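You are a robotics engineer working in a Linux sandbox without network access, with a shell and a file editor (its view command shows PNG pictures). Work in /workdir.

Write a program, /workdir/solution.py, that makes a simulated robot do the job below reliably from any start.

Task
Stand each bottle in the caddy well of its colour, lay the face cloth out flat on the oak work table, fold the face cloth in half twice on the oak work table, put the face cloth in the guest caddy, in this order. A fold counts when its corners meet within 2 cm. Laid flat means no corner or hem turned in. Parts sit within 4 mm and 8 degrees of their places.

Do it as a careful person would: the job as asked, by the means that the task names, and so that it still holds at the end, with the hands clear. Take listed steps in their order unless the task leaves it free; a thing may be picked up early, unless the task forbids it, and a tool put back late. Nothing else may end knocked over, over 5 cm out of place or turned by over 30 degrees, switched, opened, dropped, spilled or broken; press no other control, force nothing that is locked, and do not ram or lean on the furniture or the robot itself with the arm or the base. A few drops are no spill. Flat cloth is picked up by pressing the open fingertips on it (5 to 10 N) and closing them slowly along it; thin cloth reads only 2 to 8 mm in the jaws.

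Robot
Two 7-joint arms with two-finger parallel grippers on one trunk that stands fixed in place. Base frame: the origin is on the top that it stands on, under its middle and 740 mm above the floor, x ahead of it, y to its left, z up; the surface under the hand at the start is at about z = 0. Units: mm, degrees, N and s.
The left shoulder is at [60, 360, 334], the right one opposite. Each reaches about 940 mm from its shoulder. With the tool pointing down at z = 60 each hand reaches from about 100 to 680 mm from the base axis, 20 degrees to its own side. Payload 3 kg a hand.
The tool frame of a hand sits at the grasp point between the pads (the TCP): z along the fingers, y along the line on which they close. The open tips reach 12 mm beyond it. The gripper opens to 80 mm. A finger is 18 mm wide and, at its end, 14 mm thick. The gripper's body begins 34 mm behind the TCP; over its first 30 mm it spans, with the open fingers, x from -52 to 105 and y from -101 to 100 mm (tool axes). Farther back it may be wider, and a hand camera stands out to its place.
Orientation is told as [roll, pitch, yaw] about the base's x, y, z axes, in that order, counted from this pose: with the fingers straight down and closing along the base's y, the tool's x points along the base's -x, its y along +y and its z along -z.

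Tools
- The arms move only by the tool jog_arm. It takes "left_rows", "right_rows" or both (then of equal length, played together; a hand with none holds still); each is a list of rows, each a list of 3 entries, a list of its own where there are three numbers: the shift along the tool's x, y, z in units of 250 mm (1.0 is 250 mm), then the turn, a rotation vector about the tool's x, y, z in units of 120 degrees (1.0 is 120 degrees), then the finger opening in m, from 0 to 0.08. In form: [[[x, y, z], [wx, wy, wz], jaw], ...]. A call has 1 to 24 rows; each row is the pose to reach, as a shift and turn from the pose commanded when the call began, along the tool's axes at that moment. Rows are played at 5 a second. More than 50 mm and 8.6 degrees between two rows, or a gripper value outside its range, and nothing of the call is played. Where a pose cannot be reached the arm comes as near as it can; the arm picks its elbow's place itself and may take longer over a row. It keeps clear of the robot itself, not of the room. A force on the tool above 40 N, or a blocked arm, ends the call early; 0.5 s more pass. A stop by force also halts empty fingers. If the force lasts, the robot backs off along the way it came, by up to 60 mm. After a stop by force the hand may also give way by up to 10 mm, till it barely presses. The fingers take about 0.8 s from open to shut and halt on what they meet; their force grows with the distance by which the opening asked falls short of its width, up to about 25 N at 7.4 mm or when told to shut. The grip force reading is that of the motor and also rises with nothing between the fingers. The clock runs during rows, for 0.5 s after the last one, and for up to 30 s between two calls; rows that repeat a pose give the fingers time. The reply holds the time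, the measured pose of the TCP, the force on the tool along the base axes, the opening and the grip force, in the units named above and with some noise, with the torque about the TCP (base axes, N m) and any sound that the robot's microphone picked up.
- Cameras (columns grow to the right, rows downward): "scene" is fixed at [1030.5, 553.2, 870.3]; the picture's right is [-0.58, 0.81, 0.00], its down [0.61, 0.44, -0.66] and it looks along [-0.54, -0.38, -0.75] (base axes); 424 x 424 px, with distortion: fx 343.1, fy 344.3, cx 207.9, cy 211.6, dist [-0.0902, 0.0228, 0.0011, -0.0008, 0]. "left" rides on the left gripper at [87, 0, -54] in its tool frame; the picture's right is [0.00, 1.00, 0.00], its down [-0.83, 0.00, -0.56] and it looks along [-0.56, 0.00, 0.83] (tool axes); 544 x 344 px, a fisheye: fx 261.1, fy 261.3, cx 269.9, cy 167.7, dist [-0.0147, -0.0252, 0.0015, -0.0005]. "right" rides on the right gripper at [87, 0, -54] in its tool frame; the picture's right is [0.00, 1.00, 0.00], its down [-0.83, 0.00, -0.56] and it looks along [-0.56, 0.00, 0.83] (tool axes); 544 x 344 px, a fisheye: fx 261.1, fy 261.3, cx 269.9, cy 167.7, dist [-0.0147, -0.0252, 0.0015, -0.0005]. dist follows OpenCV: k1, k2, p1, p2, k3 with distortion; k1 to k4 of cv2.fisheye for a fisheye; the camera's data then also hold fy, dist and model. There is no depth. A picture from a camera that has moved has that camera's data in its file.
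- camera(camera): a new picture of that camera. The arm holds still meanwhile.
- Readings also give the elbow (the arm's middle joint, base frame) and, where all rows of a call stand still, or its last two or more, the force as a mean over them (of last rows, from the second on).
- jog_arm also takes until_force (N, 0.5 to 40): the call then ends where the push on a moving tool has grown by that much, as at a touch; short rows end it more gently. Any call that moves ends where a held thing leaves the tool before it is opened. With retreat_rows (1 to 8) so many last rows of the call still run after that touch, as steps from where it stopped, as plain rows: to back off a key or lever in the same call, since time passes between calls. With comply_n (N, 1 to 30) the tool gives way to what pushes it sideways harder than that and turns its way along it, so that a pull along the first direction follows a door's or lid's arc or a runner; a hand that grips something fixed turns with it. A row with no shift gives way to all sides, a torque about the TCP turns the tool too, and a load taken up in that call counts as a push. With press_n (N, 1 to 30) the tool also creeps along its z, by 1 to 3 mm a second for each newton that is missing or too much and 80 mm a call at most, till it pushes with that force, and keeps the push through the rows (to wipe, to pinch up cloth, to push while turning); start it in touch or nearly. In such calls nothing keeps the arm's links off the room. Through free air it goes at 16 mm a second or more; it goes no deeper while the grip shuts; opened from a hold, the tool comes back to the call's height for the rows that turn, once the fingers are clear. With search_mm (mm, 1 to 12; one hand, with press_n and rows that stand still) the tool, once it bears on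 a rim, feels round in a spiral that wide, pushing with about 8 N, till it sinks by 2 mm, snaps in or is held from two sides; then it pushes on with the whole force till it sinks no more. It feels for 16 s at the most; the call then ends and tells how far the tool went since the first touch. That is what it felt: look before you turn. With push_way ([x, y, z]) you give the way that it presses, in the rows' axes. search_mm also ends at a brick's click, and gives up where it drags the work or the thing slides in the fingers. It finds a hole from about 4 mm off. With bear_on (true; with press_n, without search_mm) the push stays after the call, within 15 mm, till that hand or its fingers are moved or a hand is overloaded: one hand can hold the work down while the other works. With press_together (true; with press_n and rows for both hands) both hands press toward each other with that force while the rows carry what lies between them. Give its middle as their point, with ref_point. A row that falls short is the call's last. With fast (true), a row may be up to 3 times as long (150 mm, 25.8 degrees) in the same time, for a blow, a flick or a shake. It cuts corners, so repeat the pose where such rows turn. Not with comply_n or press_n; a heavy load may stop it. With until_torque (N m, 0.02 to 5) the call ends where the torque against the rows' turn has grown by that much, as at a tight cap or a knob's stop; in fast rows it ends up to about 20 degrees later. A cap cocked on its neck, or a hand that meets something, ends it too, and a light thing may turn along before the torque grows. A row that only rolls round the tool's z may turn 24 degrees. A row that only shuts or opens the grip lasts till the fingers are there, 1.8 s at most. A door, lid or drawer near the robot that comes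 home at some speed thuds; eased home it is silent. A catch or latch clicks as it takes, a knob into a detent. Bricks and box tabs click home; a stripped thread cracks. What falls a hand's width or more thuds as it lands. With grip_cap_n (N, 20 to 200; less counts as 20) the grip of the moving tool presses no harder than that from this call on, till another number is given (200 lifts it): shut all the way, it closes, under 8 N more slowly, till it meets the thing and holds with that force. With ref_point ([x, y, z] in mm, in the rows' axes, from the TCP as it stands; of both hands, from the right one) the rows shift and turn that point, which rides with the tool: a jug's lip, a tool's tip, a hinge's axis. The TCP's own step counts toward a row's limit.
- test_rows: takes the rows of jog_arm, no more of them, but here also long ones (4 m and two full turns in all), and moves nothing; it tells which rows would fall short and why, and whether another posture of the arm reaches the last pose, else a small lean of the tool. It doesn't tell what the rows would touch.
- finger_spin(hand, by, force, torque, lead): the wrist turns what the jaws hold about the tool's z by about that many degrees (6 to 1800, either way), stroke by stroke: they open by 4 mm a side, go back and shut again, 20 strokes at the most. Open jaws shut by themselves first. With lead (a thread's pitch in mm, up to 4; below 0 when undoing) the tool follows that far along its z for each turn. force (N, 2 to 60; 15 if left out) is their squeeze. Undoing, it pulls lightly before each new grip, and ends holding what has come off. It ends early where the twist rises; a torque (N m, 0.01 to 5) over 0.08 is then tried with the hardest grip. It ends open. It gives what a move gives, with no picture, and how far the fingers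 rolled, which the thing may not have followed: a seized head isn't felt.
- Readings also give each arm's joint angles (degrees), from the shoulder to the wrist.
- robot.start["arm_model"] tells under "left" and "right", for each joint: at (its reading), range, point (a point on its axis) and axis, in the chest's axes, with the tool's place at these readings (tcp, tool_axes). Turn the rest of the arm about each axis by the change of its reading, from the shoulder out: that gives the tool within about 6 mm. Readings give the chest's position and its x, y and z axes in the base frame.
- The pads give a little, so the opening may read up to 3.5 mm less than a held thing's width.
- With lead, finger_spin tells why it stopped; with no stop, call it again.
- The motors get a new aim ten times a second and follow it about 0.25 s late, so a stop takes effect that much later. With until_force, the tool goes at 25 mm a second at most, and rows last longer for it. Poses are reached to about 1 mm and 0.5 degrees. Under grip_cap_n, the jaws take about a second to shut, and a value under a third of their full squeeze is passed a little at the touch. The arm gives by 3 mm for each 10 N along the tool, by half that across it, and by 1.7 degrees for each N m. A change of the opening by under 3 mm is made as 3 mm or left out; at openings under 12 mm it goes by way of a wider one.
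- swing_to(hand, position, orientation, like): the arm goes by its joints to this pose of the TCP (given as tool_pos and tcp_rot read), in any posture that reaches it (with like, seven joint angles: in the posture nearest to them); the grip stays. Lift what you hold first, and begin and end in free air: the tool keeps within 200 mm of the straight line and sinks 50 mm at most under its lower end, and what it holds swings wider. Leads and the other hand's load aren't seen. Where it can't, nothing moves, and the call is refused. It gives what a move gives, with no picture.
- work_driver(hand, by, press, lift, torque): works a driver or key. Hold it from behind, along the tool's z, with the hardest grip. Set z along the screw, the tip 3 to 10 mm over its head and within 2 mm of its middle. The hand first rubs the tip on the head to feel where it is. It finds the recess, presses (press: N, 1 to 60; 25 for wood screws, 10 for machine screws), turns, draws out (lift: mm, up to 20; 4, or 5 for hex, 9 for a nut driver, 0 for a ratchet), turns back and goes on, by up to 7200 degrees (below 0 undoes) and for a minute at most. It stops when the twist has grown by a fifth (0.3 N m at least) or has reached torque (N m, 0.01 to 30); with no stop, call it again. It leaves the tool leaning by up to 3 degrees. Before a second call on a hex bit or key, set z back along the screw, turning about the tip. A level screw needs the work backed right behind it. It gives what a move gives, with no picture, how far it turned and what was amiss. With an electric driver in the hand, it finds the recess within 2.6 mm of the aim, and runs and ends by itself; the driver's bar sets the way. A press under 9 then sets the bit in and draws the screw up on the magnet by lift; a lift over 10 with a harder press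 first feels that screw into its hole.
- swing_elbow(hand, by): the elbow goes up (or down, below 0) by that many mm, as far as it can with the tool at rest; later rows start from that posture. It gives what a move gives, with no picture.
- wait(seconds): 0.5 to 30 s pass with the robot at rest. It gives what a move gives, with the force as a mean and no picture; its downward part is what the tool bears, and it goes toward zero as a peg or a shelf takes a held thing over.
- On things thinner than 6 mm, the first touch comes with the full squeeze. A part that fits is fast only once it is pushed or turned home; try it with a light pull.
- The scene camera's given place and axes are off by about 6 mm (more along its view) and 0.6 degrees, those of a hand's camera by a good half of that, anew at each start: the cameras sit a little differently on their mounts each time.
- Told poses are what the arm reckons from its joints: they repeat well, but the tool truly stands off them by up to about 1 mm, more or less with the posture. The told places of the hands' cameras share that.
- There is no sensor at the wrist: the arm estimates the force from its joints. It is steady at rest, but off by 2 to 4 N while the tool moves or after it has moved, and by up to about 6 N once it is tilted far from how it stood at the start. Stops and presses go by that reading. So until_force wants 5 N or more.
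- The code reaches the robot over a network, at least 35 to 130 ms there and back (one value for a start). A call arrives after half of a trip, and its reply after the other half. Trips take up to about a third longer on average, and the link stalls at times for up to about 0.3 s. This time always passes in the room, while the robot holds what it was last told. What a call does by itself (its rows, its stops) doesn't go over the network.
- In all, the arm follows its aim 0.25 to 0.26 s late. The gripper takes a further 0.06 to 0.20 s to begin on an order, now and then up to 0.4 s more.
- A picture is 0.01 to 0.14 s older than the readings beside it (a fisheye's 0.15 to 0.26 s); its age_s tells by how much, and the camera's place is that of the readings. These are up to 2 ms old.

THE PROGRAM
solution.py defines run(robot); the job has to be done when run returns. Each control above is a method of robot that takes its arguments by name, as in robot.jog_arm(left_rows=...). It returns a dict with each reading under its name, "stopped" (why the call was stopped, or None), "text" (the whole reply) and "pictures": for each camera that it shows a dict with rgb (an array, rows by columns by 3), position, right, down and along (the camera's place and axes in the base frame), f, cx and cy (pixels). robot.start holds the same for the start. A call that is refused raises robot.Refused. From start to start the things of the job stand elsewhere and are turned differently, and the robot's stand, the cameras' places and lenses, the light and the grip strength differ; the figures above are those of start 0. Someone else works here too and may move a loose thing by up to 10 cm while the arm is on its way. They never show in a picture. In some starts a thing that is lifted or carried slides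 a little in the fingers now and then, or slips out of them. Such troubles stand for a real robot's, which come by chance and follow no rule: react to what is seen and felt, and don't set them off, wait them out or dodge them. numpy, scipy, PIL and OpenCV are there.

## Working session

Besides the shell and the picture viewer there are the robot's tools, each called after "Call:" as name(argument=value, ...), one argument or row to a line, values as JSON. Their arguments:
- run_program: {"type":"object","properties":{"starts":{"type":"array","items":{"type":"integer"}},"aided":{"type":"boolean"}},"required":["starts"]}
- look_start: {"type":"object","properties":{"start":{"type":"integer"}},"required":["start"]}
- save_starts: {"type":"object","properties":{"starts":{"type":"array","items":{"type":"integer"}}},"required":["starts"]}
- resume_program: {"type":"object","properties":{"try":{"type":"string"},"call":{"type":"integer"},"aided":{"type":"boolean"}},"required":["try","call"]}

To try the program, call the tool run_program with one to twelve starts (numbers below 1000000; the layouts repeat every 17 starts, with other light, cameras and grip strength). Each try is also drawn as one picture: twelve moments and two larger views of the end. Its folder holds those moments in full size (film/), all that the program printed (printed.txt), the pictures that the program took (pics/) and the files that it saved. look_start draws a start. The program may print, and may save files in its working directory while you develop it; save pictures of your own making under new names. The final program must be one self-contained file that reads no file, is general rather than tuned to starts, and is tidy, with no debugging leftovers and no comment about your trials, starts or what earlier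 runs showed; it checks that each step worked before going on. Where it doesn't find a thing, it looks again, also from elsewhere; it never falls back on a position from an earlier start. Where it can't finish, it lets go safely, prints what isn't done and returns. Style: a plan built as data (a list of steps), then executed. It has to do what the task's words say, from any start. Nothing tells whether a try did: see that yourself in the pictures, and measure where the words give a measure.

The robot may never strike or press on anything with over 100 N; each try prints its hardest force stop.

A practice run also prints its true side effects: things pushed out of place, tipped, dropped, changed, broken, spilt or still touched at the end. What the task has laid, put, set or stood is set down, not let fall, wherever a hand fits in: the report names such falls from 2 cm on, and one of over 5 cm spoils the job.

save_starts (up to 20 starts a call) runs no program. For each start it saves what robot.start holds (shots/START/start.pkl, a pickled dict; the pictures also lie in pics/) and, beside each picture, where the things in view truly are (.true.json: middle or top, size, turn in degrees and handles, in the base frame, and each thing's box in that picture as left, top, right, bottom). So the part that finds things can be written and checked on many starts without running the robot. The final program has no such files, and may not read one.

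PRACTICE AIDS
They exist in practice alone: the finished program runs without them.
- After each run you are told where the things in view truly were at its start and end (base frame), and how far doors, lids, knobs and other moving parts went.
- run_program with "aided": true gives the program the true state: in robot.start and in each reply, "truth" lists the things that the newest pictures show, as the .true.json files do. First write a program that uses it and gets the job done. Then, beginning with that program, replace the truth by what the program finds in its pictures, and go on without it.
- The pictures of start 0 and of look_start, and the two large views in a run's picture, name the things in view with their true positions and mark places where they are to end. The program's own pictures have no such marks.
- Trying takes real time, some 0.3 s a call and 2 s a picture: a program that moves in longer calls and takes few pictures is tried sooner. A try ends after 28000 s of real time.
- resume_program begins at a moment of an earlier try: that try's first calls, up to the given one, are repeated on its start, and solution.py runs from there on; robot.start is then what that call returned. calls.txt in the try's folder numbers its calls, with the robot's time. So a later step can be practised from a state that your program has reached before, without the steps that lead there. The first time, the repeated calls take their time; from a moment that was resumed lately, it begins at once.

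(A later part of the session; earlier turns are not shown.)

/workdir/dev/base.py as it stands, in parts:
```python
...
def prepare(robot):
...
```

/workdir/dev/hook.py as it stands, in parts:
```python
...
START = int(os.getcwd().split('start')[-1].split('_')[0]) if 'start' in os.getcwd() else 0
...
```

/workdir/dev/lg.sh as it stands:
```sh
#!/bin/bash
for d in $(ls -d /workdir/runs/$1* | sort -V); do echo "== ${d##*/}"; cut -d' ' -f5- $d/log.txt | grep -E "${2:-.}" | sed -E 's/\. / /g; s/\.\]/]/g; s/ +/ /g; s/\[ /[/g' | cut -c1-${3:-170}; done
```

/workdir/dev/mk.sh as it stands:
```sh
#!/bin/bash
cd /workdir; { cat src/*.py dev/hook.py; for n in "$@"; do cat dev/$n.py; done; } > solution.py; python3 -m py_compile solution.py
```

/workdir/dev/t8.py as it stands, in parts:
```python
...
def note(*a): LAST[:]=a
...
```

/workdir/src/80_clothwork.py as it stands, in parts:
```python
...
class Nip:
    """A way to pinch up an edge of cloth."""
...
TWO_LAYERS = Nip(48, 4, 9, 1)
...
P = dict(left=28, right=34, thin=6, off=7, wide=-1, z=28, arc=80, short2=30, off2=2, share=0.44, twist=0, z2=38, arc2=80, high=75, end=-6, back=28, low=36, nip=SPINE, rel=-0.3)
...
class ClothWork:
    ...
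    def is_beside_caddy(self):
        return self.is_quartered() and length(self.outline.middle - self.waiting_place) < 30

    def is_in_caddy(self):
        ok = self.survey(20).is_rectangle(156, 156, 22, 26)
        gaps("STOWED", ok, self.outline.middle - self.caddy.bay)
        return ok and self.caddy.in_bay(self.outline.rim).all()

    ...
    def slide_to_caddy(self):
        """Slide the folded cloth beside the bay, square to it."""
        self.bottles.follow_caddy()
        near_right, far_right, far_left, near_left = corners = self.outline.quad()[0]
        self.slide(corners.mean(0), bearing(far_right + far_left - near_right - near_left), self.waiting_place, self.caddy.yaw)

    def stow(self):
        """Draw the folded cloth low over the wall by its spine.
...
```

Call:
run_program(
  starts=[0,1,2,3,4,5,6,7,8,9,10,11],
  aided=true,
)

```text
start 0: the program ran to its end; ended at 163 s after 75 calls; force stops 0; side effects: none; picture: runs/026_start0/film.png
truly, at the start (base frame, mm): after sun bottle middle [363.0, 375.0, 44.0], turned -102.0 degrees; bath foam bottle middle [443.0, 255.0, 44.0], turned -93.0 degrees; hand wash bottle middle [504.0, 411.0, 39.0], turned 60.0 degrees; bath salts bottle middle [363.0, 255.0, 37.0], turned -75.0 degrees; shampoo bottle middle [403.0, 315.0, 44.0], turned -66.0 degrees; face cloth middle [416.0, -17.0, 12.0], its own corners [[471.0, 97.0, 3.0], [387.0, 151.0, 3.0], [327.0, -131.0, 10.0], [445.0, -185.0, 3.0]], 43% lying open; oak work table top [353.0, 0.0, 0.0], turned -90.0 degrees; guest caddy top [340.0, -325.0, 5.0], turned -90.0 degrees; toiletries tray middle [403.0, 315.0, 6.0], turned -90.0 degrees; yellow t-shirt middle [641.0, -371.0, 32.0], its own corners (two of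 the hem, then the upper outer ends) [[562.0, -376.0, 1.0], [634.0, -367.0, 1.0], [690.0, -469.0, 1.0], [586.0, -294.0, 1.0]], the middle of its top edge [725.0, -393.0, 5.0], 20% lying open
truly, at the end (base frame, mm): after sun bottle middle [363.0, 375.0, 44.0], turned -102.0 degrees; bath foam bottle middle [443.0, 255.0, 44.0], turned -93.0 degrees; hand wash bottle middle [504.0, 411.0, 39.0], turned 60.0 degrees; bath salts bottle middle [363.0, 255.0, 37.0], turned -75.0 degrees; shampoo bottle middle [403.0, 315.0, 44.0], turned -66.0 degrees; face cloth middle [340.0, -323.0, 18.0], its own corners [[267.0, -249.0, 8.0], [277.0, -253.0, 15.0], [274.0, -244.0, 19.0], [263.0, -262.0, 27.0]], 26% lying open; oak work table top [353.0, 0.0, 0.0], turned -90.0 degrees; guest caddy top [340.0, -325.0, 5.0], turned -90.0 degrees; guest caddy middle [378.0, -325.0, 14.0], turned -90.0 degrees; yellow t-shirt middle [641.0, -371.0, 32.0], its own corners (two of the hem, then the upper outer ends) [[562.0, -376.0, 1.0], [634.0, -367.0, 1.0], [690.0, -469.0, 1.0], [586.0, -294.0, 1.0]], the middle of its top edge [725.0, -393.0, 5.0], 20% lying open; toiletries tray middle [403.0, 315.0, 6.0], turned -90.0 degrees

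start 1: the program ran to its end; ended at 188 s after 85 calls; force stops 0; side effects: none; picture: runs/026_start1/film.png
truly, at the start (base frame, mm): after sun bottle middle [333.0, 292.0, 44.0], turned -104.0 degrees; bath foam bottle middle [408.0, 169.0, 44.0], turned -95.0 degrees; hand wash bottle middle [413.0, 289.0, 44.0], turned -86.0 degrees; bath salts bottle middle [328.0, 172.0, 37.0], turned -77.0 degrees; shampoo bottle middle [371.0, 231.0, 44.0], turned -68.0 degrees; face cloth middle [306.0, -154.0, 14.0], its own corners [[365.0, -41.0, 3.0], [281.0, 13.0, 3.0], [215.0, -264.0, 11.0], [313.0, -313.0, 35.0]], 41% lying open; oak work table top [303.0, -100.0, 0.0], turned -90.0 degrees; guest caddy top [291.0, -425.0, 5.0], turned -90.0 degrees; toiletries tray middle [371.0, 231.0, 6.0], turned -92.0 degrees; guest caddy middle [328.0, -425.0, 14.0], turned -90.0 degrees; yellow t-shirt middle [591.0, -471.0, 32.0], its own corners (two of the hem, then the upper outer ends) [[512.0, -475.0, 1.0], [584.0, -467.0, 1.0], [640.0, -569.0, 1.0], [536.0, -394.0, 1.0]], the middle of its top edge [675.0, -493.0, 5.0], 20% lying open
truly, at the end (base frame, mm): after sun bottle middle [333.0, 292.0, 44.0], turned -104.0 degrees; bath foam bottle middle [408.0, 169.0, 44.0], turned -95.0 degrees; hand wash bottle middle [413.0, 289.0, 44.0], turned -86.0 degrees; bath salts bottle middle [328.0, 172.0, 37.0], turned -77.0 degrees; shampoo bottle middle [371.0, 231.0, 44.0], turned -68.0 degrees; face cloth middle [293.0, -419.0, 19.0], its own corners [[228.0, -352.0, 8.0], [228.0, -355.0, 13.0], [223.0, -336.0, 11.0], [222.0, -346.0, 24.0]], 28% lying open; oak work table top [303.0, -100.0, 0.0], turned -90.0 degrees; guest caddy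 top [291.0, -425.0, 5.0], turned -90.0 degrees; guest caddy middle [328.0, -425.0, 14.0], turned -90.0 degrees; yellow t-shirt middle [591.0, -471.0, 32.0], its own corners (two of the hem, then the upper outer ends) [[512.0, -475.0, 1.0], [584.0, -467.0, 1.0], [640.0, -569.0, 1.0], [536.0, -394.0, 1.0]], the middle of its top edge [675.0, -493.0, 5.0], 20% lying open

start 2: the program ran to its end; ended at 183 s after 85 calls; force stops 0; side effects: none; picture: runs/026_start2/film.png
truly, at the start (base frame, mm): after sun bottle middle [377.0, 324.0, 44.0], turned -103.0 degrees; bath foam bottle middle [455.0, 202.0, 44.0], turned -94.0 degrees; hand wash bottle middle [481.0, 394.0, 39.0], turned -160.0 degrees; bath salts bottle middle [375.0, 204.0, 37.0], turned -76.0 degrees; shampoo bottle middle [416.0, 263.0, 44.0], turned -67.0 degrees; face cloth middle [364.0, -104.0, 14.0], its own corners [[428.0, 6.0, 3.0], [347.0, 65.0, 3.0], [267.0, -209.0, 11.0], [363.0, -264.0, 36.0]], 42% lying open; oak work table top [353.0, -50.0, 0.0], turned -90.0 degrees; guest caddy top [340.0, -375.0, 5.0], turned -90.0 degrees; toiletries tray middle [416.0, 263.0, 6.0], turned -91.0 degrees; guest caddy middle [378.0, -375.0, 14.0], turned -90.0 degrees; yellow t-shirt middle [641.0, -421.0, 32.0], its own corners (two of the hem, then the upper outer ends) [[562.0, -426.0, 1.0], [634.0, -417.0, 1.0], [690.0, -519.0, 1.0], [586.0, -344.0, 1.0]], the middle of its top edge [725.0, -443.0, 5.0], 20% lying open
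truly, at the end (base frame, mm): after sun bottle middle [377.0, 324.0, 44.0], turned -103.0 degrees; bath foam bottle middle [455.0, 202.0, 44.0], turned -94.0 degrees; hand wash bottle middle [481.0, 394.0, 39.0], turned -160.0 degrees; bath salts bottle middle [375.0, 204.0, 37.0], turned -76.0 degrees; shampoo bottle middle [416.0, 263.0, 44.0], turned -67.0 degrees; face cloth middle [340.0, -373.0, 18.0], its own corners [[271.0, -307.0, 8.0], [270.0, -304.0, 14.0], [270.0, -295.0, 17.0], [260.0, -310.0, 25.0]], 27% lying open; oak work table top [353.0, -50.0, 0.0], turned -90.0 degrees; guest caddy top [340.0, -375.0, 5.0], turned -90.0 degrees; guest caddy middle [378.0, -375.0, 14.0], turned -90.0 degrees; yellow t-shirt middle [641.0, -421.0, 32.0], its own corners (two of the hem, then the upper outer ends) [[562.0, -426.0, 1.0], [634.0, -417.0, 1.0], [690.0, -519.0, 1.0], [586.0, -344.0, 1.0]], the middle of its top edge [725.0, -443.0, 5.0], 20% lying open

start 3: the program ran to its end; ended at 187 s after 85 calls; force stops 0; side effects: none; picture: runs/026_start3/film.png
truly, at the start (base frame, mm): after sun bottle middle [311.0, 320.0, 44.0], turned -100.0 degrees; bath foam bottle middle [396.0, 203.0, 44.0], turned -91.0 degrees; hand wash bottle middle [405.0, 411.0, 39.0], turned -153.0 degrees; bath salts bottle middle [316.0, 200.0, 37.0], turned -73.0 degrees; shampoo bottle middle [354.0, 262.0, 44.0], turned -64.0 degrees; face cloth middle [315.0, -39.0, 12.0], its own corners [[377.0, 72.0, 3.0], [297.0, 131.0, 3.0], [218.0, -146.0, 10.0], [332.0, -209.0, 3.0]], 42% lying open; oak work table top [303.0, -50.0, 0.0], turned -90.0 degrees; guest caddy top [290.0, -375.0, 5.0], turned -90.0 degrees; toiletries tray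 middle [354.0, 262.0, 6.0], turned -88.0 degrees
truly, at the end (base frame, mm): after sun bottle middle [311.0, 320.0, 44.0], turned -100.0 degrees; bath foam bottle middle [396.0, 203.0, 44.0], turned -91.0 degrees; hand wash bottle middle [405.0, 411.0, 39.0], turned -153.0 degrees; bath salts bottle middle [316.0, 200.0, 37.0], turned -73.0 degrees; shampoo bottle middle [354.0, 262.0, 44.0], turned -64.0 degrees; face cloth middle [288.0, -371.0, 19.0], its own corners [[225.0, -299.0, 8.0], [228.0, -297.0, 14.0], [215.0, -305.0, 19.0], [212.0, -309.0, 26.0]], 26% lying open; oak work table top [303.0, -50.0, 0.0], turned -90.0 degrees; guest caddy top [290.0, -375.0, 5.0], turned -90.0 degrees; guest caddy middle [328.0, -375.0, 14.0], turned -90.0 degrees; yellow t-shirt middle [591.0, -421.0, 32.0], its own corners (two of the hem, then the upper outer ends) [[512.0, -426.0, 1.0], [584.0, -417.0, 1.0], [640.0, -519.0, 1.0], [536.0, -344.0, 1.0]], the middle of its top edge [675.0, -443.0, 5.0], 20% lying open

start 4: the program ran to its end; ended at 191 s after 85 calls; force stops 0; side effects: none; picture: runs/026_start4/film.png
truly, at the start (base frame, mm): after sun bottle middle [363.0, 275.0, 44.0], turned -102.0 degrees; bath foam bottle middle [443.0, 155.0, 44.0], turned -93.0 degrees; hand wash bottle middle [462.0, 367.0, 39.0], turned -19.0 degrees; bath salts bottle middle [363.0, 155.0, 37.0], turned -75.0 degrees; shampoo bottle middle [403.0, 215.0, 44.0], turned -66.0 degrees; face cloth middle [411.0, -97.0, 12.0], its own corners [[455.0, 22.0, 3.0], [367.0, 68.0, 3.0], [332.0, -218.0, 10.0], [455.0, -262.0, 3.0]], 43% lying open; oak work table top [353.0, -100.0, 0.0], turned -90.0 degrees; guest caddy top [341.0, -425.0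, 5.0], turned -90.0 degrees; toiletries tray middle [403.0, 215.0, 6.0], turned -90.0 degrees; yellow t-shirt middle [641.0, -471.0, 32.0], its own corners (two of the hem, then the upper outer ends) [[562.0, -475.0, 1.0], [634.0, -467.0, 1.0], [690.0, -569.0, 1.0], [586.0, -394.0, 1.0]], the middle of its top edge [725.0, -493.0, 5.0], 20% lying open; guest caddy middle [378.0, -425.0, 14.0], turned -90.0 degrees
truly, at the end (base frame, mm): after sun bottle middle [363.0, 275.0, 44.0], turned -102.0 degrees; bath foam bottle middle [443.0, 155.0, 44.0], turned -93.0 degrees; hand wash bottle middle [462.0, 367.0, 39.0], turned -19.0 degrees; bath salts bottle middle [363.0, 155.0, 37.0], turned -75.0 degrees; shampoo bottle middle [403.0, 215.0, 44.0], turned -66.0 degrees; face cloth middle [341.0, -423.0, 18.0], its own corners [[268.0, -353.0, 8.0], [273.0, -354.0, 14.0], [272.0, -346.0, 18.0], [265.0, -362.0, 27.0]], 26% lying open; oak work table top [353.0, -100.0, 0.0], turned -90.0 degrees; guest caddy top [341.0, -425.0, 5.0], turned -90.0 degrees; guest caddy middle [378.0, -425.0, 14.0], turned -90.0 degrees; yellow t-shirt middle [641.0, -471.0, 32.0], its own corners (two of the hem, then the upper outer ends) [[562.0, -475.0, 1.0], [634.0, -467.0, 1.0], [690.0, -569.0, 1.0], [586.0, -394.0, 1.0]], the middle of its top edge [725.0, -493.0, 5.0], 20% lying open

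start 5: the program ran to its end; ended at 191 s after 85 calls; force stops 0; side effects: none; picture: runs/026_start5/film.png
truly, at the start (base frame, mm): after sun bottle middle [370.0, 324.0, 44.0], turned -102.0 degrees; bath foam bottle middle [451.0, 205.0, 44.0], turned -93.0 degrees; hand wash bottle middle [440.0, 419.0, 39.0], turned 127.0 degrees; bath salts bottle middle [371.0, 204.0, 37.0], turned -75.0 degrees; shampoo bottle middle [411.0, 265.0, 44.0], turned -66.0 degrees; face cloth middle [344.0, -18.0, 12.0], its own corners [[411.0, 89.0, 3.0], [333.0, 152.0, 3.0], [242.0, -121.0, 10.0], [354.0, -189.0, 3.0]], 43% lying open; oak work table top [353.0, -50.0, 0.0], turned -90.0 degrees; guest caddy top [341.0, -375.0, 5.0], turned -90.0 degrees; toiletries tray middle [411.0, 265.0, 6.0], turned -90.0 degrees
truly, at the end (base frame, mm): after sun bottle middle [370.0, 324.0, 44.0], turned -102.0 degrees; bath foam bottle middle [451.0, 205.0, 44.0], turned -93.0 degrees; hand wash bottle middle [440.0, 419.0, 39.0], turned 127.0 degrees; bath salts bottle middle [371.0, 204.0, 37.0], turned -75.0 degrees; shampoo bottle middle [411.0, 265.0, 44.0], turned -66.0 degrees; face cloth middle [340.0, -366.0, 19.0], its own corners [[275.0, -297.0, 8.0], [282.0, -291.0, 13.0], [279.0, -280.0, 14.0], [265.0, -293.0, 25.0]], 27% lying open; oak work table top [353.0, -50.0, 0.0], turned -90.0 degrees; guest caddy top [341.0, -375.0, 5.0], turned -90.0 degrees; guest caddy middle [378.0, -375.0, 14.0], turned -90.0 degrees; yellow t-shirt middle [641.0, -421.0, 32.0], its own corners (two of the hem, then the upper outer ends) [[562.0, -425.0, 1.0], [634.0, -417.0, 1.0], [690.0, -519.0, 1.0], [586.0, -344.0, 1.0]], the middle of its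 top edge [725.0, -443.0, 5.0], 20% lying open

start 6: the program ran to its end; ended at 190 s after 85 calls; force stops 0; side effects: none; picture: runs/026_start6/film.png
truly, at the start (base frame, mm): after sun bottle middle [363.0, 325.0, 44.0], turned -102.0 degrees; bath foam bottle middle [443.0, 205.0, 44.0], turned -93.0 degrees; hand wash bottle middle [492.0, 422.0, 39.0], turned -167.0 degrees; bath salts bottle middle [363.0, 205.0, 37.0], turned -75.0 degrees; shampoo bottle middle [403.0, 265.0, 44.0], turned -66.0 degrees; face cloth middle [376.0, -90.0, 12.0], its own corners [[428.0, 26.0, 3.0], [343.0, 78.0, 3.0], [289.0, -205.0, 10.0], [402.0, -256.0, 6.0]], 42% lying open; oak work table top [353.0, -50.0, 0.0], turned -90.0 degrees; guest caddy top [340.0, -375.0, 5.0], turned -90.0 degrees; toiletries tray middle [403.0, 265.0, 6.0], turned -90.0 degrees; yellow t-shirt middle [641.0, -421.0, 32.0], its own corners (two of the hem, then the upper outer ends) [[562.0, -425.0, 1.0], [634.0, -417.0, 1.0], [690.0, -519.0, 1.0], [586.0, -344.0, 1.0]], the middle of its top edge [725.0, -443.0, 5.0], 20% lying open; guest caddy middle [378.0, -375.0, 14.0], turned -90.0 degrees
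truly, at the end (base frame, mm): after sun bottle middle [363.0, 325.0, 44.0], turned -102.0 degrees; bath foam bottle middle [443.0, 205.0, 44.0], turned -93.0 degrees; hand wash bottle middle [492.0, 422.0, 39.0], turned -167.0 degrees; bath salts bottle middle [363.0, 205.0, 37.0], turned -75.0 degrees; shampoo bottle middle [403.0, 265.0, 44.0], turned -66.0 degrees; face cloth middle [342.0, -372.0, 18.0], its own corners [[275.0, -298.0, 8.0], [276.0, -299.0, 14.0], [272.0, -296.0, 19.0], [262.0, -310.0, 25.0]], 26% lying open; oak work table top [353.0, -50.0, 0.0], turned -90.0 degrees; guest caddy top [341.0, -375.0, 5.0], turned -90.0 degrees; guest caddy middle [378.0, -375.0, 14.0], turned -90.0 degrees; yellow t-shirt middle [641.0, -421.0, 32.0], its own corners (two of the hem, then the upper outer ends) [[562.0, -425.0, 1.0], [634.0, -417.0, 1.0], [690.0, -519.0, 1.0], [586.0, -344.0, 1.0]], the middle of its top edge [725.0, -443.0, 5.0], 20% lying open

start 7: the program ran to its end; ended at 192 s after 85 calls; force stops 0; side effects: none; picture: runs/026_start7/film.png
truly, at the start (base frame, mm): after sun bottle middle [313.0, 275.0, 44.0], turned -102.0 degrees; bath foam bottle middle [393.0, 155.0, 44.0], turned -93.0 degrees; hand wash bottle middle [385.0, 368.0, 39.0], turned 127.0 degrees; bath salts bottle middle [313.0, 155.0, 37.0], turned -75.0 degrees; shampoo bottle middle [353.0, 215.0, 44.0], turned -66.0 degrees; face cloth middle [338.0, -141.0, 12.0], its own corners [[389.0, -24.0, 3.0], [303.0, 26.0, 3.0], [252.0, -257.0, 10.0], [365.0, -306.0, 6.0]], 42% lying open; oak work table top [303.0, -100.0, 0.0], turned -90.0 degrees; guest caddy top [290.0, -425.0, 5.0], turned -90.0 degrees; toiletries tray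 middle [353.0, 215.0, 6.0], turned -90.0 degrees
truly, at the end (base frame, mm): after sun bottle middle [313.0, 275.0, 44.0], turned -102.0 degrees; bath foam bottle middle [392.0, 154.0, 44.0], turned -100.0 degrees; hand wash bottle middle [385.0, 368.0, 39.0], turned 127.0 degrees; bath salts bottle middle [313.0, 155.0, 37.0], turned -75.0 degrees; shampoo bottle middle [353.0, 215.0, 44.0], turned -66.0 degrees; face cloth middle [291.0, -410.0, 19.0], its own corners [[221.0, -338.0, 8.0], [231.0, -334.0, 13.0], [229.0, -332.0, 19.0], [220.0, -343.0, 26.0]], 26% lying open; oak work table top [303.0, -100.0, 0.0], turned -90.0 degrees; guest caddy top [291.0, -425.0, 5.0], turned -90.0 degrees; guest caddy middle [328.0, -425.0, 14.0], turned -90.0 degrees; yellow t-shirt middle [591.0, -471.0, 32.0], its own corners (two of the hem, then the upper outer ends) [[512.0, -475.0, 1.0], [584.0, -467.0, 1.0], [640.0, -569.0, 1.0], [536.0, -394.0, 1.0]], the middle of its top edge [675.0, -493.0, 5.0], 20% lying open

start 8: the program ran to its end; ended at 189 s after 85 calls; force stops 0; side effects: none; picture: runs/026_start8/film.png
truly, at the start (base frame, mm): after sun bottle middle [381.0, 283.0, 44.0], turned -106.0 degrees; bath foam bottle middle [452.0, 158.0, 44.0], turned -97.0 degrees; hand wash bottle middle [438.0, 283.0, 44.0], turned 102.0 degrees; bath salts bottle middle [373.0, 164.0, 37.0], turned -79.0 degrees; shampoo bottle middle [417.0, 221.0, 44.0], turned -70.0 degrees; face cloth middle [378.0, -87.0, 12.0], its own corners [[429.0, 29.0, 3.0], [344.0, 80.0, 4.0], [292.0, -203.0, 10.0], [412.0, -254.0, 3.0]], 43% lying open; oak work table top [353.0, -100.0, 0.0], turned -90.0 degrees; guest caddy top [340.0,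 -425.0, 5.0], turned -90.0 degrees; toiletries tray middle [417.0, 221.0, 6.0], turned -94.0 degrees
truly, at the end (base frame, mm): after sun bottle middle [381.0, 283.0, 44.0], turned -106.0 degrees; bath foam bottle middle [452.0, 158.0, 44.0], turned -98.0 degrees; hand wash bottle middle [438.0, 283.0, 44.0], turned 102.0 degrees; bath salts bottle middle [373.0, 164.0, 37.0], turned -79.0 degrees; shampoo bottle middle [417.0, 221.0, 44.0], turned -70.0 degrees; face cloth middle [343.0, -421.0, 18.0], its own corners [[273.0, -348.0, 8.0], [281.0, -348.0, 14.0], [281.0, -339.0, 18.0], [271.0, -353.0, 27.0]], 26% lying open; oak work table top [353.0, -100.0, 0.0], turned -90.0 degrees; guest caddy top [340.0, -425.0, 5.0], turned -90.0 degrees; guest caddy middle [378.0, -425.0, 14.0], turned -90.0 degrees; yellow t-shirt middle [641.0, -471.0, 32.0], its own corners (two of the hem, then the upper outer ends) [[562.0, -476.0, 1.0], [634.0, -467.0, 1.0], [690.0, -569.0, 1.0], [586.0, -394.0, 1.0]], the middle of its top edge [725.0, -493.0, 5.0], 20% lying open

start 9: the program ran to its end; ended at 190 s after 85 calls; force stops 0; side effects: none; picture: runs/026_start9/film.png
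truly, at the start (base frame, mm): after sun bottle middle [313.0, 275.0, 44.0], turned -102.0 degrees; bath foam bottle middle [393.0, 155.0, 44.0], turned -93.0 degrees; hand wash bottle middle [454.0, 292.0, 39.0], turned 46.0 degrees; bath salts bottle middle [313.0, 155.0, 37.0], turned -75.0 degrees; shampoo bottle middle [353.0, 215.0, 44.0], turned -66.0 degrees; face cloth middle [322.0, -113.0, 12.0], its own corners [[381.0, -1.0, 3.0], [299.0, 56.0, 4.0], [228.0, -224.0, 10.0], [345.0, -283.0, 3.0]], 43% lying open; oak work table top [303.0, -100.0, 0.0], turned -90.0 degrees; guest caddy top [291.0, -425.0, 5.0], turned -90.0 degrees; toiletries tray middle [353.0, 215.0, 6.0], turned -90.0 degrees; yellow t-shirt middle [591.0, -471.0, 32.0], its own corners (two of the hem, then the upper outer ends) [[512.0, -475.0, 1.0], [584.0, -467.0, 1.0], [640.0, -569.0, 1.0], [536.0, -394.0, 1.0]], the middle of its top edge [675.0, -493.0, 5.0], 20% lying open; guest caddy middle [328.0, -425.0, 14.0], turned -90.0 degrees
truly, at the end (base frame, mm): after sun bottle middle [313.0, 275.0, 44.0], turned -102.0 degrees; bath foam bottle middle [392.0, 154.0, 44.0], turned -99.0 degrees; hand wash bottle middle [454.0, 292.0, 39.0], turned 46.0 degrees; bath salts bottle middle [313.0, 155.0, 37.0], turned -75.0 degrees; shampoo bottle middle [353.0, 215.0, 44.0], turned -66.0 degrees; face cloth middle [289.0, -415.0, 19.0], its own corners [[215.0, -352.0, 8.0], [219.0, -357.0, 13.0], [219.0, -338.0, 11.0], [211.0, -355.0, 26.0]], 27% lying open; oak work table top [303.0, -100.0, 0.0], turned -90.0 degrees; guest caddy top [291.0, -425.0, 5.0], turned -90.0 degrees; guest caddy middle [328.0, -425.0, 14.0], turned -90.0 degrees; yellow t-shirt middle [591.0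, -471.0, 32.0], its own corners (two of the hem, then the upper outer ends) [[512.0, -475.0, 1.0], [584.0, -467.0, 1.0], [640.0, -569.0, 1.0], [536.0, -394.0, 1.0]], the middle of its top edge [675.0, -493.0, 5.0], 20% lying open

start 10: the program ran to its end; ended at 193 s after 85 calls; force stops 0; side effects: none; picture: runs/026_start10/film.png
truly, at the start (base frame, mm): after sun bottle middle [320.0, 273.0, 44.0], turned -98.0 degrees; bath foam bottle middle [408.0, 158.0, 44.0], turned -89.0 degrees; hand wash bottle middle [403.0, 367.0, 39.0], turned -107.0 degrees; bath salts bottle middle [328.0, 153.0, 37.0], turned -71.0 degrees; shampoo bottle middle [364.0, 215.0, 44.0], turned -62.0 degrees; face cloth middle [323.0, -108.0, 12.0], its own corners [[375.0, 8.0, 3.0], [290.0, 60.0, 3.0], [236.0, -223.0, 10.0], [356.0, -275.0, 3.0]], 43% lying open; oak work table top [303.0, -100.0, 0.0], turned -90.0 degrees; guest caddy top [290.0, -425.0, 5.0], turned -90.0 degrees; toiletries tray middle [364.0, 215.0, 6.0], turned -86.0 degrees
truly, at the end (base frame, mm): after sun bottle middle [320.0, 273.0, 44.0], turned -98.0 degrees; bath foam bottle middle [406.0, 157.0, 44.0], turned -98.0 degrees; hand wash bottle middle [403.0, 367.0, 39.0], turned -107.0 degrees; bath salts bottle middle [328.0, 153.0, 37.0], turned -71.0 degrees; shampoo bottle middle [364.0, 215.0, 44.0], turned -62.0 degrees; face cloth middle [287.0, -424.0, 20.0], its own corners [[216.0, -347.0, 8.0], [226.0, -350.0, 15.0], [212.0, -362.0, 20.0], [214.0, -363.0, 28.0]], 25% lying open; oak work table top [303.0, -100.0, 0.0], turned -90.0 degrees; guest caddy top [290.0, -425.0, 5.0], turned -90.0 degrees; guest caddy middle [328.0, -425.0, 14.0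], turned -90.0 degrees; yellow t-shirt middle [591.0, -471.0, 32.0], its own corners (two of the hem, then the upper outer ends) [[512.0, -476.0, 1.0], [584.0, -467.0, 1.0], [640.0, -569.0, 1.0], [536.0, -394.0, 1.0]], the middle of its top edge [675.0, -493.0, 5.0], 20% lying open

start 11: the program ran to its end; ended at 189 s after 85 calls; force stops 0; side effects: none; picture: runs/026_start11/film.png
truly, at the start (base frame, mm): after sun bottle middle [313.0, 375.0, 44.0], turned -102.0 degrees; bath foam bottle middle [393.0, 255.0, 44.0], turned -93.0 degrees; hand wash bottle middle [382.0, 469.0, 39.0], turned 18.0 degrees; bath salts bottle middle [313.0, 255.0, 37.0], turned -75.0 degrees; shampoo bottle middle [353.0, 315.0, 44.0], turned -66.0 degrees; face cloth middle [311.0, -40.0, 12.0], its own corners [[367.0, 74.0, 3.0], [284.0, 128.0, 3.0], [222.0, -153.0, 10.0], [330.0, -206.0, 8.0]], 42% lying open; oak work table top [303.0, 0.0, 0.0], turned -90.0 degrees; guest caddy top [290.0, -325.0, 5.0], turned -90.0 degrees; toiletries tray middle [353.0, 315.0, 6.0], turned -90.0 degrees
truly, at the end (base frame, mm): after sun bottle middle [313.0, 375.0, 44.0], turned -102.0 degrees; bath foam bottle middle [393.0, 255.0, 44.0], turned -93.0 degrees; hand wash bottle middle [382.0, 469.0, 39.0], turned 18.0 degrees; bath salts bottle middle [313.0, 255.0, 37.0], turned -75.0 degrees; shampoo bottle middle [353.0, 315.0, 44.0], turned -66.0 degrees; face cloth middle [298.0, -315.0, 19.0], its own corners [[238.0, -239.0, 8.0], [249.0, -236.0, 14.0], [246.0, -224.0, 17.0], [236.0, -235.0, 26.0]], 27% lying open; oak work table top [303.0, 0.0, 0.0], turned -90.0 degrees; guest caddy top [291.0, -323.0, 5.0], turned -90.0 degrees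; guest caddy middle [329.0, -323.0, 14.0], turned -90.0 degrees; yellow t-shirt middle [591.0, -371.0, 32.0], its own corners (two of the hem, then the upper outer ends) [[512.0, -376.0, 1.0], [584.0, -367.0, 1.0], [640.0, -469.0, 1.0], [536.0, -294.0, 1.0]], the middle of its top edge [675.0, -393.0, 5.0], 20% lying open; toiletries tray middle [353.0, 315.0, 6.0], turned -90.0 degrees
```

```bash
cd /workdir; python3 dev/st.py 026; dev/lg.sh 026 "quad" 200 | awk '/==/{print; next}{l[++n]=$0} ' >/dev/null; for d in $(ls -d runs/026* | sort -V); do grep quad $d/log.txt | tail -1 | sed -E 's/.*\]\] \[([^]]*)\] ([0-9.]+) .*/\1 \2/' | cut -c1-80; done
```

```text
#  {back: 26} 
   1 F2  -2, -1  -3, 13   1,  1 =14 N   1   0 L -10 -15 B  -6  -8 | d   2, -2  -2,  3  -7,  5 -> 20 mid [2. 6.] w15.8
   3 F2   6,  6   1,  7   3,  3 = 8 N   0  -2 L -20 -23 B -15 -16 | d  -3, -4 -11,-13 -16,-13 -> 20 mid [-2.  4.] w11.8
   5 F2   5,  1   3, 13  -1,  3 =13 N   0  -1 L -14 -21 B  -1  -6 | d   2,  5   1,  4  -9,  1 -> 19 mid [-1.  9.] w11.8
   7 F2   2,  4   3, 10   0,  2 =10 N   0   0 L -24 -30 B -14 -19 | d   8,  0   5, -4  -1, -7 -> 14 mid [ 0. 15.] w11.7
   9 F2   2,  5   4, 17   2,  4 =17 N   0   0 L -18 -24 B -12 -18 | d   2,-10   0, -3  -6, -7 -> 19 mid [-2. 10.] w10.5
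  11 F2   3,  5   0, 17   1,  8 =17 N   0  -1 L -14 -21 B  -7 -12 | d   8, -2   8, -2  -3, -4 -> 17 mid [7. 8.] w11.5
#  {} 
   0 F2   4,  1   4, 11  -1, -2 =14 N   1   1 L -16 -20 B  -8 -11 | d   6, -5   3, -6  -3,-11 -> 21 mid [0. 2.] w10.8
   2 F2   0,  2   3, 11  -1, -3 =15 N   0   0 L  -9 -13 B  -1  -4 | d  -1,  1  -4,  1 -10,  0 -> 18 mid [0. 2.] w10.4
   4 F2   1,  1   3, 12   1, -1 =13 N   0   0 L -13 -16 B  -6  -9 | d   4, -2   1, -5  -4, -8 -> 17 mid [0. 2.] w10.1
   6 F2   3,  2   6, 12   2,  0 =13 N  -1  -1 L -18 -22 B -13 -17 | d  -2, -3  -9,-10 -15,-12 -> 18 mid [1. 3.] w11.3
   8 F2  -1,  4   1, 12  -1,  3 =12 N   0  -2 L -13 -19 B  -5  -9 | d   9, -4   7, -3  -1, -8 -> 17 mid [3. 4.] w11.6
  10 F2   9,  5   1,  6   6,  5 =10 N  -1  -4 L -24 -26 B -22 -22 | d   1, -8  -5,-21  -8,-21 -> 18 mid [-3.  1.] w13.1
141.53 158.49 156.24 162.88 15.64
143.24 172.78 152.54 158.91 13.74
144.06 164.2  156.31 164.8  16.26
141.89 167.68 153.31 151.46 13.88
139.99 154.59 154.73 165.52 12.09
141.04 165.9  153.67 165.11 18.38
146.59 161.35 154.44 162.24 15.84
133.87 162.84 153.54 158.52 15.83
141.05 154.96 154.34 165.48 12.87
142.98 163.69 154.01 167.37 15.35
144.02 156.92 150.16 152.42 15.6
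143.91 165.16 153.88 167.46 12.63
```

```bash
cd /workdir; python3 dev/st.py 023 024 025; python3 dev/f1.py 026
```

```text
#  (0, 64, 7, 0) 
/workdir/runs/023_start10 no stow
#  (0, 80, 10, 0) 
/workdir/runs/023_start8 no stow
#  (0, 80, 5, 0) 
/workdir/runs/023_start6 no stow
#  (12, 110) 
  15 F2  -5,  1  -1, 12  -6,  1 =12 | d   6,  3   6,  0   3, -9 -> 22 mid [0. 3.] 
#  (12, 75) 
  12 F2   0,  3   0, 13  12, 11 =16 | d   2, -3   9, -9  12,-16 -> 25 mid [7. 1.] 
#  (20, 110) 
  16 F2  -2,  1   2, 14  -2,  3 =14 | d   6, -3   7, -3  -1,-10 -> 22 mid [ 1. -2.] 
#  (20, 75) 
  13 F2   2,  4   1, 13  -2,  3 =13 | d   3, -5  10, -8  11,-14 -> 16 mid [2. 4.] 
#  (28, 110) 
  17 F2   0,  0   5, 13   1,  2 =14 | d   4,  0   2, -2   1,-11 -> 21 mid [-5. -2.] 
#  (28, 75) 
  14 F2  -8,  2 -12,  7  -1,  0 =14 | d   5,  2   3,  4   0,  0 -> 14 mid [4. 9.] 
#  (45, 80, 7, 20) 
/workdir/runs/023_start11 no stow
#  (90, 80, 10, 0) 
/workdir/runs/023_start9 no stow
#  (90, 80, 5, 0) 
/workdir/runs/023_start7 no stow
#  {back: 15, low: 32, rel: 1} 
  26 F2   5,  3   1, 15  -2,  1 =15 N  -3  -4 L -18 -21 B -17 -19 | d   4, -2   2, -6  -5, -6 -> 17 mid [6. 8.] w7.4
  32 F2   1,  1   3, 13   1,  3 =13 N  -1  -6 L  -9 -18 B  -8 -17 | d   2, 13   6,  8   2,  5 -> 23 mid [-3.  9.] w8.3
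#  {back: 20, low: 32, nip: Nip(48, 4, 9, 1), rel: 0.3} 
  29 F2   3,  3  -1, 13   1,  4 =13 N  -1  -1 L -12 -17 B  -6 -10 | d   2,  0   0, -4  -6, -4 -> 10 mid [ 0. 10.] w12.2
  35 F2   3, -3  -1,  6  -2, -7 =13 N   0   0 L -10 -12 B  -7  -9 | d   6,  1   4, -5   1, -6 -> 15 mid [ 2. 12.] w10.1
#  {high: 60} 
  25 F2   0,  4   2, 11   0,  2 =11 N  -1  -5 L -21 -35 B -19 -17 | d   4, -7  10,-18  12,-16 -> 18 mid [-25. 112.] w8.8
  31 F2   0,  1   1, 16  -1,  5 =16 N   0  -1 L -12 -21 B  -5  -7 | d   7, -6   9,  4   6,  1 -> 25 mid [-30. 109.] w9.1
#  {nip: Nip(28, 6, 0, 0)} 
  28 F2   3,  3   2, 14  -1,  2 =14 N   0  -3 L  -6 -15 B  -5 -13 | d  -1, -3  10, -3   6,-10 -> 20 mid [ 0. -1.] w8.5
/workdir/runs/025_start34 no stow
#  {nip: Nip(48, 6, 0, 0)} 
  27 F2   5,  4   3, 13  -2,  1 =13 N  -1  -3 L -13 -17 B  -5  -8 | d   5, -3  13, -1  10, -4 -> 20 mid [6. 3.] w9.0
  33 F2   2,  4   7, 16  -2,  4 =17 N  -1  -3 L  -9 -13 B   6   2 | d   7,  6  12,  6   8,  2 -> 29 mid [7. 2.] w10.1
#  {} 
  24 F2   2, -2   3,  8   7, -8 =16 N   0  -1 L  -9 -13 B  -8 -11 | d   4, -3   3, -8   0,-11 -> 20 mid [-9. -9.] w8.7
  30 F2   0,  3   1, 15   0,  2 =15 N  -1  -3 L -13 -17 B -11 -15 | d   1, -6   3,-10  -2, -8 -> 13 mid [-3. -9.] w8.1
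026_0    nip 16.3  8.4 15.0  6.8 far z 8 4 err -1,2 2,4 -2,-0 1,1 | G   5   0  14   5   9  16 | moved 1 -1 3 -1 | S 147 305 147 299 7 | F2 3 1 4 11 -1 0 12
026_1    nip 15.8  8.4 15.8  5.4 far z 7 4 err -1,1 1,2 0,0 -0,-1 | G  -3  -1  10  -3   5   6 | moved 0 -1 3 3 | S 144 308 147 298 7 | F2 -2 -1 -2 13 2 3 14
026_10   nip 16.6  3.1 16.9  3.1 far z 10 4 err 1,2 4,5 0,-0 1,2 | G   9   4   9  -3  16   6 | moved 0 -2 7 -2 | S 143 306 150 307 11 | F2 10 4 1 5 7 4 11
026_11   nip 15.3  3.1 14.9  4.1 far z 7 3 err -0,1 -0,2 -1,-2 0,1 | G   4   3  15   0  10  14 | moved 1 0 2 1 | S 146 308 147 308 8 | F2 2 6 -1 18 1 10 18
026_2    nip 15.9  7.6 15.0  4.0 far z 7 3 err 0,-1 1,2 2,-1 1,-2 | G   0   2  11   4   5  15 | moved 0 0 1 0 | S 147 307 145 303 6 | F2 0 1 3 11 -1 -2 14
026_3    nip 16.2  2.9 15.8  5.3 far z 11 4 err 1,0 4,1 0,-2 1,-1 | G   6   5   8   1   9   6 | moved 1 -1 8 0 | S 141 305 148 306 10 | F2 6 6 1 7 3 4 8
026_4    nip 16.2  7.6 15.3  4.0 far z 7 4 err 0,0 1,2 -1,-1 -0,-0 | G   2   1  12   1   8  16 | moved -3 1 4 0 | S 149 309 148 303 7 | F2 2 1 4 12 3 2 13
026_5    nip 15.7  3.4 14.8  5.9 far z 7 3 err 1,-0 1,3 0,-0 0,0 | G   7   1  15   5   7  16 | moved 5 2 2 2 | S 146 308 146 306 9 | F2 5 1 3 13 0 4 13
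026_6    nip 15.9  8.1 14.9  5.6 far z 8 3 err -0,-1 1,2 1,-2 2,-1 | G   3   1  11   4   9  15 | moved -1 1 4 -1 | S 147 307 145 303 6 | F2 3 2 6 12 2 0 13
026_7    nip 14.9  2.9 16.6  7.0 far z 8 4 err -1,2 2,2 -0,-1 1,-0 | G   3   4  10   4  10   6 | moved 3 2 5 0 | S 144 303 143 305 7 | F2 3 5 4 11 1 4 12
026_8    nip 16.7  6.5 15.6  6.5 far z 11 3 err 0,1 4,4 1,-1 1,1 | G  -1   3  12   4  10  16 | moved 5 0 2 0 | S 147 308 143 307 7 | F2 0 4 1 12 0 4 12
026_9    nip 16.5  7.0 14.8  5.7 far z 12 3 err 1,0 4,3 2,-1 1,-1 | G   2   4   9   3   7  15 | moved -2 -2 3 0 | S 147 308 147 306 8 | F2 2 4 5 17 2 5 18
```

```bash
cd /workdir; for s in 0 3 6 10; do cut -d' ' -f4- runs/026_start$s/log.txt | grep -E "FOLD2|nip|NIP|LAID|BACK|STOWED" | tail -7 | sed -E 's/\. / /g; s/\.\]/]/g; s/ +/ /g; s/\[ /[/g' | cut -c1-150; echo; done; ls runs/026_start0/ runs/026_start0/film
```

```text
p12] FOLD2 [3 1 6] [4 11 9] [-1 0 19] 12 | True 
p15] FOLD2 [4 1 6] [4 11 9] [-1 -2 18] 14 | True 
p16] nip [(24.1, 10.8)] 
p17] NIP [4 1 6] [4 12 9] [0 -1 18] 14 | 24.1 10.8 
p18] LAID [12 -12 8] [10 -5 13] [1 -22 19] 22 | 
p19] BACK [10 -5 7] [7 3 11] [-3 -13 19] 19 | 
p20] STOWED [10 -4 7] [7 5 11] [-4 -13 19] 21 | True [1.94 5.84] mid [0 2] bay [340.0, -325.0] top 41.0 

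p14] FOLD2 [6 6 5] [1 7 10] [3 4 18] 8 | True 
p17] FOLD2 [6 6 4] [1 7 10] [3 3 18] 8 | True 
p18] nip [(25.0, 11.8)] 
p19] NIP [6 6 4] [1 7 10] [2 1 19] 8 | 25.0 11.8 
p20] LAID [7 -3 8] [-4 -13 13] [-6 -20 19] 21 | 
p21] BACK [4 1 6] [-9 -8 11] [-12 -13 19] 21 | 
p22] STOWED [3 2 6] [-10 -6 11] [-13 -10 18] 20 | True [-0.97 5.72] mid [-2 4] bay [290.0, -375.0] top 41.0 

p14] FOLD2 [3 2 5] [6 12 9] [2 0 18] 13 | True 
p17] FOLD2 [3 2 5] [6 12 8] [2 0 18] 13 | True 
p18] nip [(24.3, 11.3)] 
p19] NIP [2 2 5] [5 11 8] [2 -1 18] 12 | 24.3 11.3 
p20] LAID [6 -8 7] [2 -6 12] [-6 -22 18] 23 | 
p21] BACK [2 -4 6] [-2 -1 11] [-11 -17 17] 20 | 
p22] STOWED [1 -1 6] [-3 2 11] [-13 -12 17] 18 | True [2.9 6.54] mid [1 3] bay [341.0, -375.0] top 37.0 

p14] FOLD2 [10 4 5] [1 5 11] [7 4 19] 11 | True 
p17] FOLD2 [9 5 5] [1 6 11] [6 5 19] 10 | True 
p18] nip [(24.4, 13.1)] 
p19] NIP [9 5 5] [1 5 11] [6 1 19] 10 | 24.4 13.1 
p20] LAID [12 -5 8] [-2 -18 13] [1 -21 20] 21 | 
p21] BACK [11 -4 7] [-4 -16 12] [-2 -17 20] 19 | 
p22] STOWED [10 -3 7] [-4 -15 12] [-2 -16 20] 18 | True [-3.78 3.32] mid [-3 1] bay [290.0, -425.0] top 43.0 

runs/026_start0/:
calls.txt
film
film.png
log.txt
my_p001.png
my_p002.png
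my_p003.png
my_p004.png
my_p005.png
my_p006.png
my_p007.png
my_p008.png
my_p009.png
my_p010.png
my_p011.png
my_p012.png
my_p013.png
my_p014.png
my_p015.png
my_p016.png
my_p017.png
my_p018.png
my_p019.png
my_p020.png
p001.pkl
p002.pkl
p003.pkl
p004.pkl
p005.pkl
p006.pkl
p007.pkl
p008.pkl
p009.pkl
p010.pkl
p011.pkl
p012.pkl
p013.pkl
p014.pkl
p015.pkl
p016.pkl
p017.pkl
p018.pkl
p019.pkl
p020.pkl
pics
printed.txt
solution.py

runs/026_start0/film:
00_0s.png
01_15s.png
02_28s.png
03_53s.png
04_70s.png
05_83s.png
06_89s.png
07_102s.png
08_116s.png
09_130s.png
10_150s.png
11_163s.png
```

```bash
cd /workdir; python3 -c "
import cv2,numpy as np
r=[]
for s in (0,3):
    d=f'runs/026_start{s}/'
    n=(15,17,18,19,20) if s==0 else (17,19,20,21,22)
    ims=[cv2.imread(d+f'my_p{k:03d}.png') for k in n]
    r.append(ims)
top=np.hstack(r[0][1:3]); bot=np.hstack(r[0][3:5])
cv2.imwrite('/tmp/a.png',np.vstack([top,bot]))
"
```

```text
(no output)
```

View /tmp/a.png

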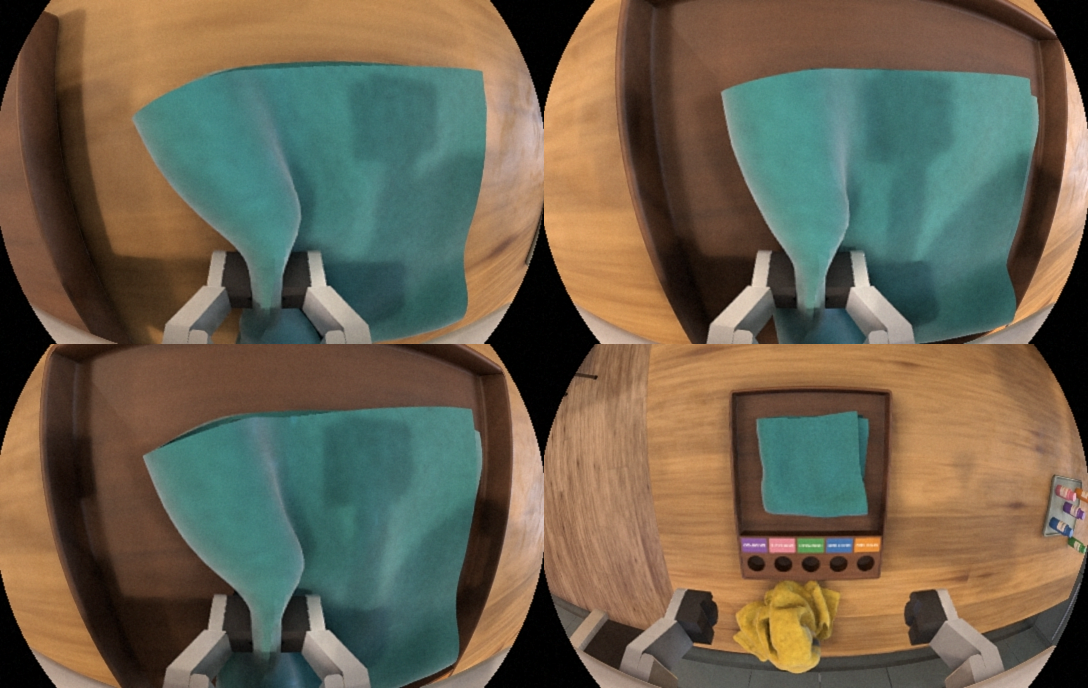

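View /workdir/runs/026_start0/film.png

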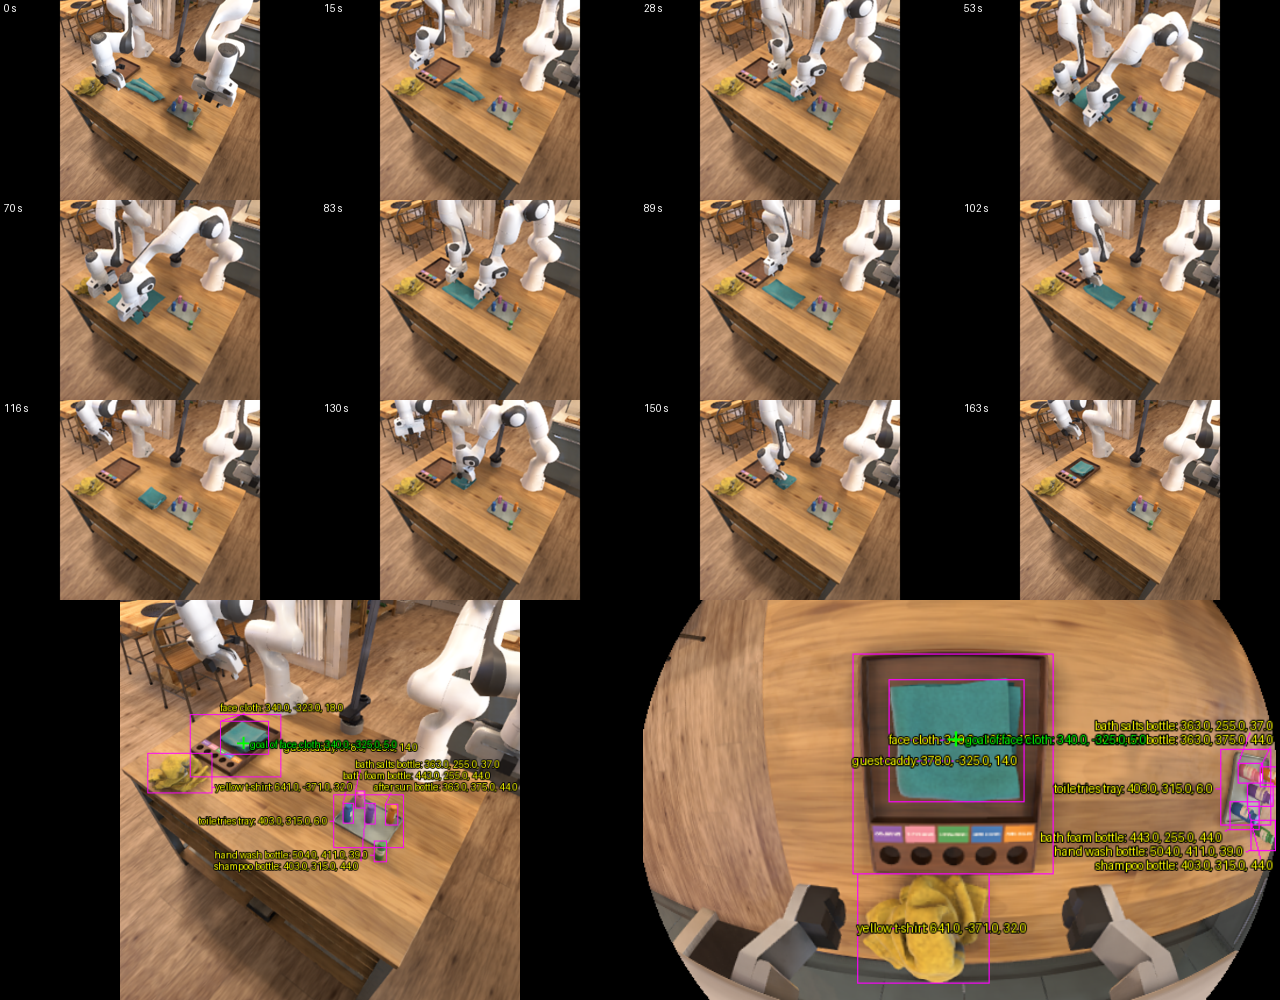

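```bash
cd /workdir; cat > dev/s4.py <<'EOF'
def run(robot):
    P.update(dict(back=22, low=32, nip=TWO_LAYERS, rel=0.3, high=78, end=-17, left=25, right=30, off=11, off2=6))
    rig, job, cloth = prepare(robot)
    V = [dict(), dict(nip=Nip(44, 5, 5, 0.6))][START % 2]
    P.update(V); note('VAR', V)
    cloth.slide_to_caddy(); cloth.is_beside_caddy(); cloth.stow(); cloth.is_in_caddy()
EOF
dev/mk.sh base s4
```

```text
(no output)
```

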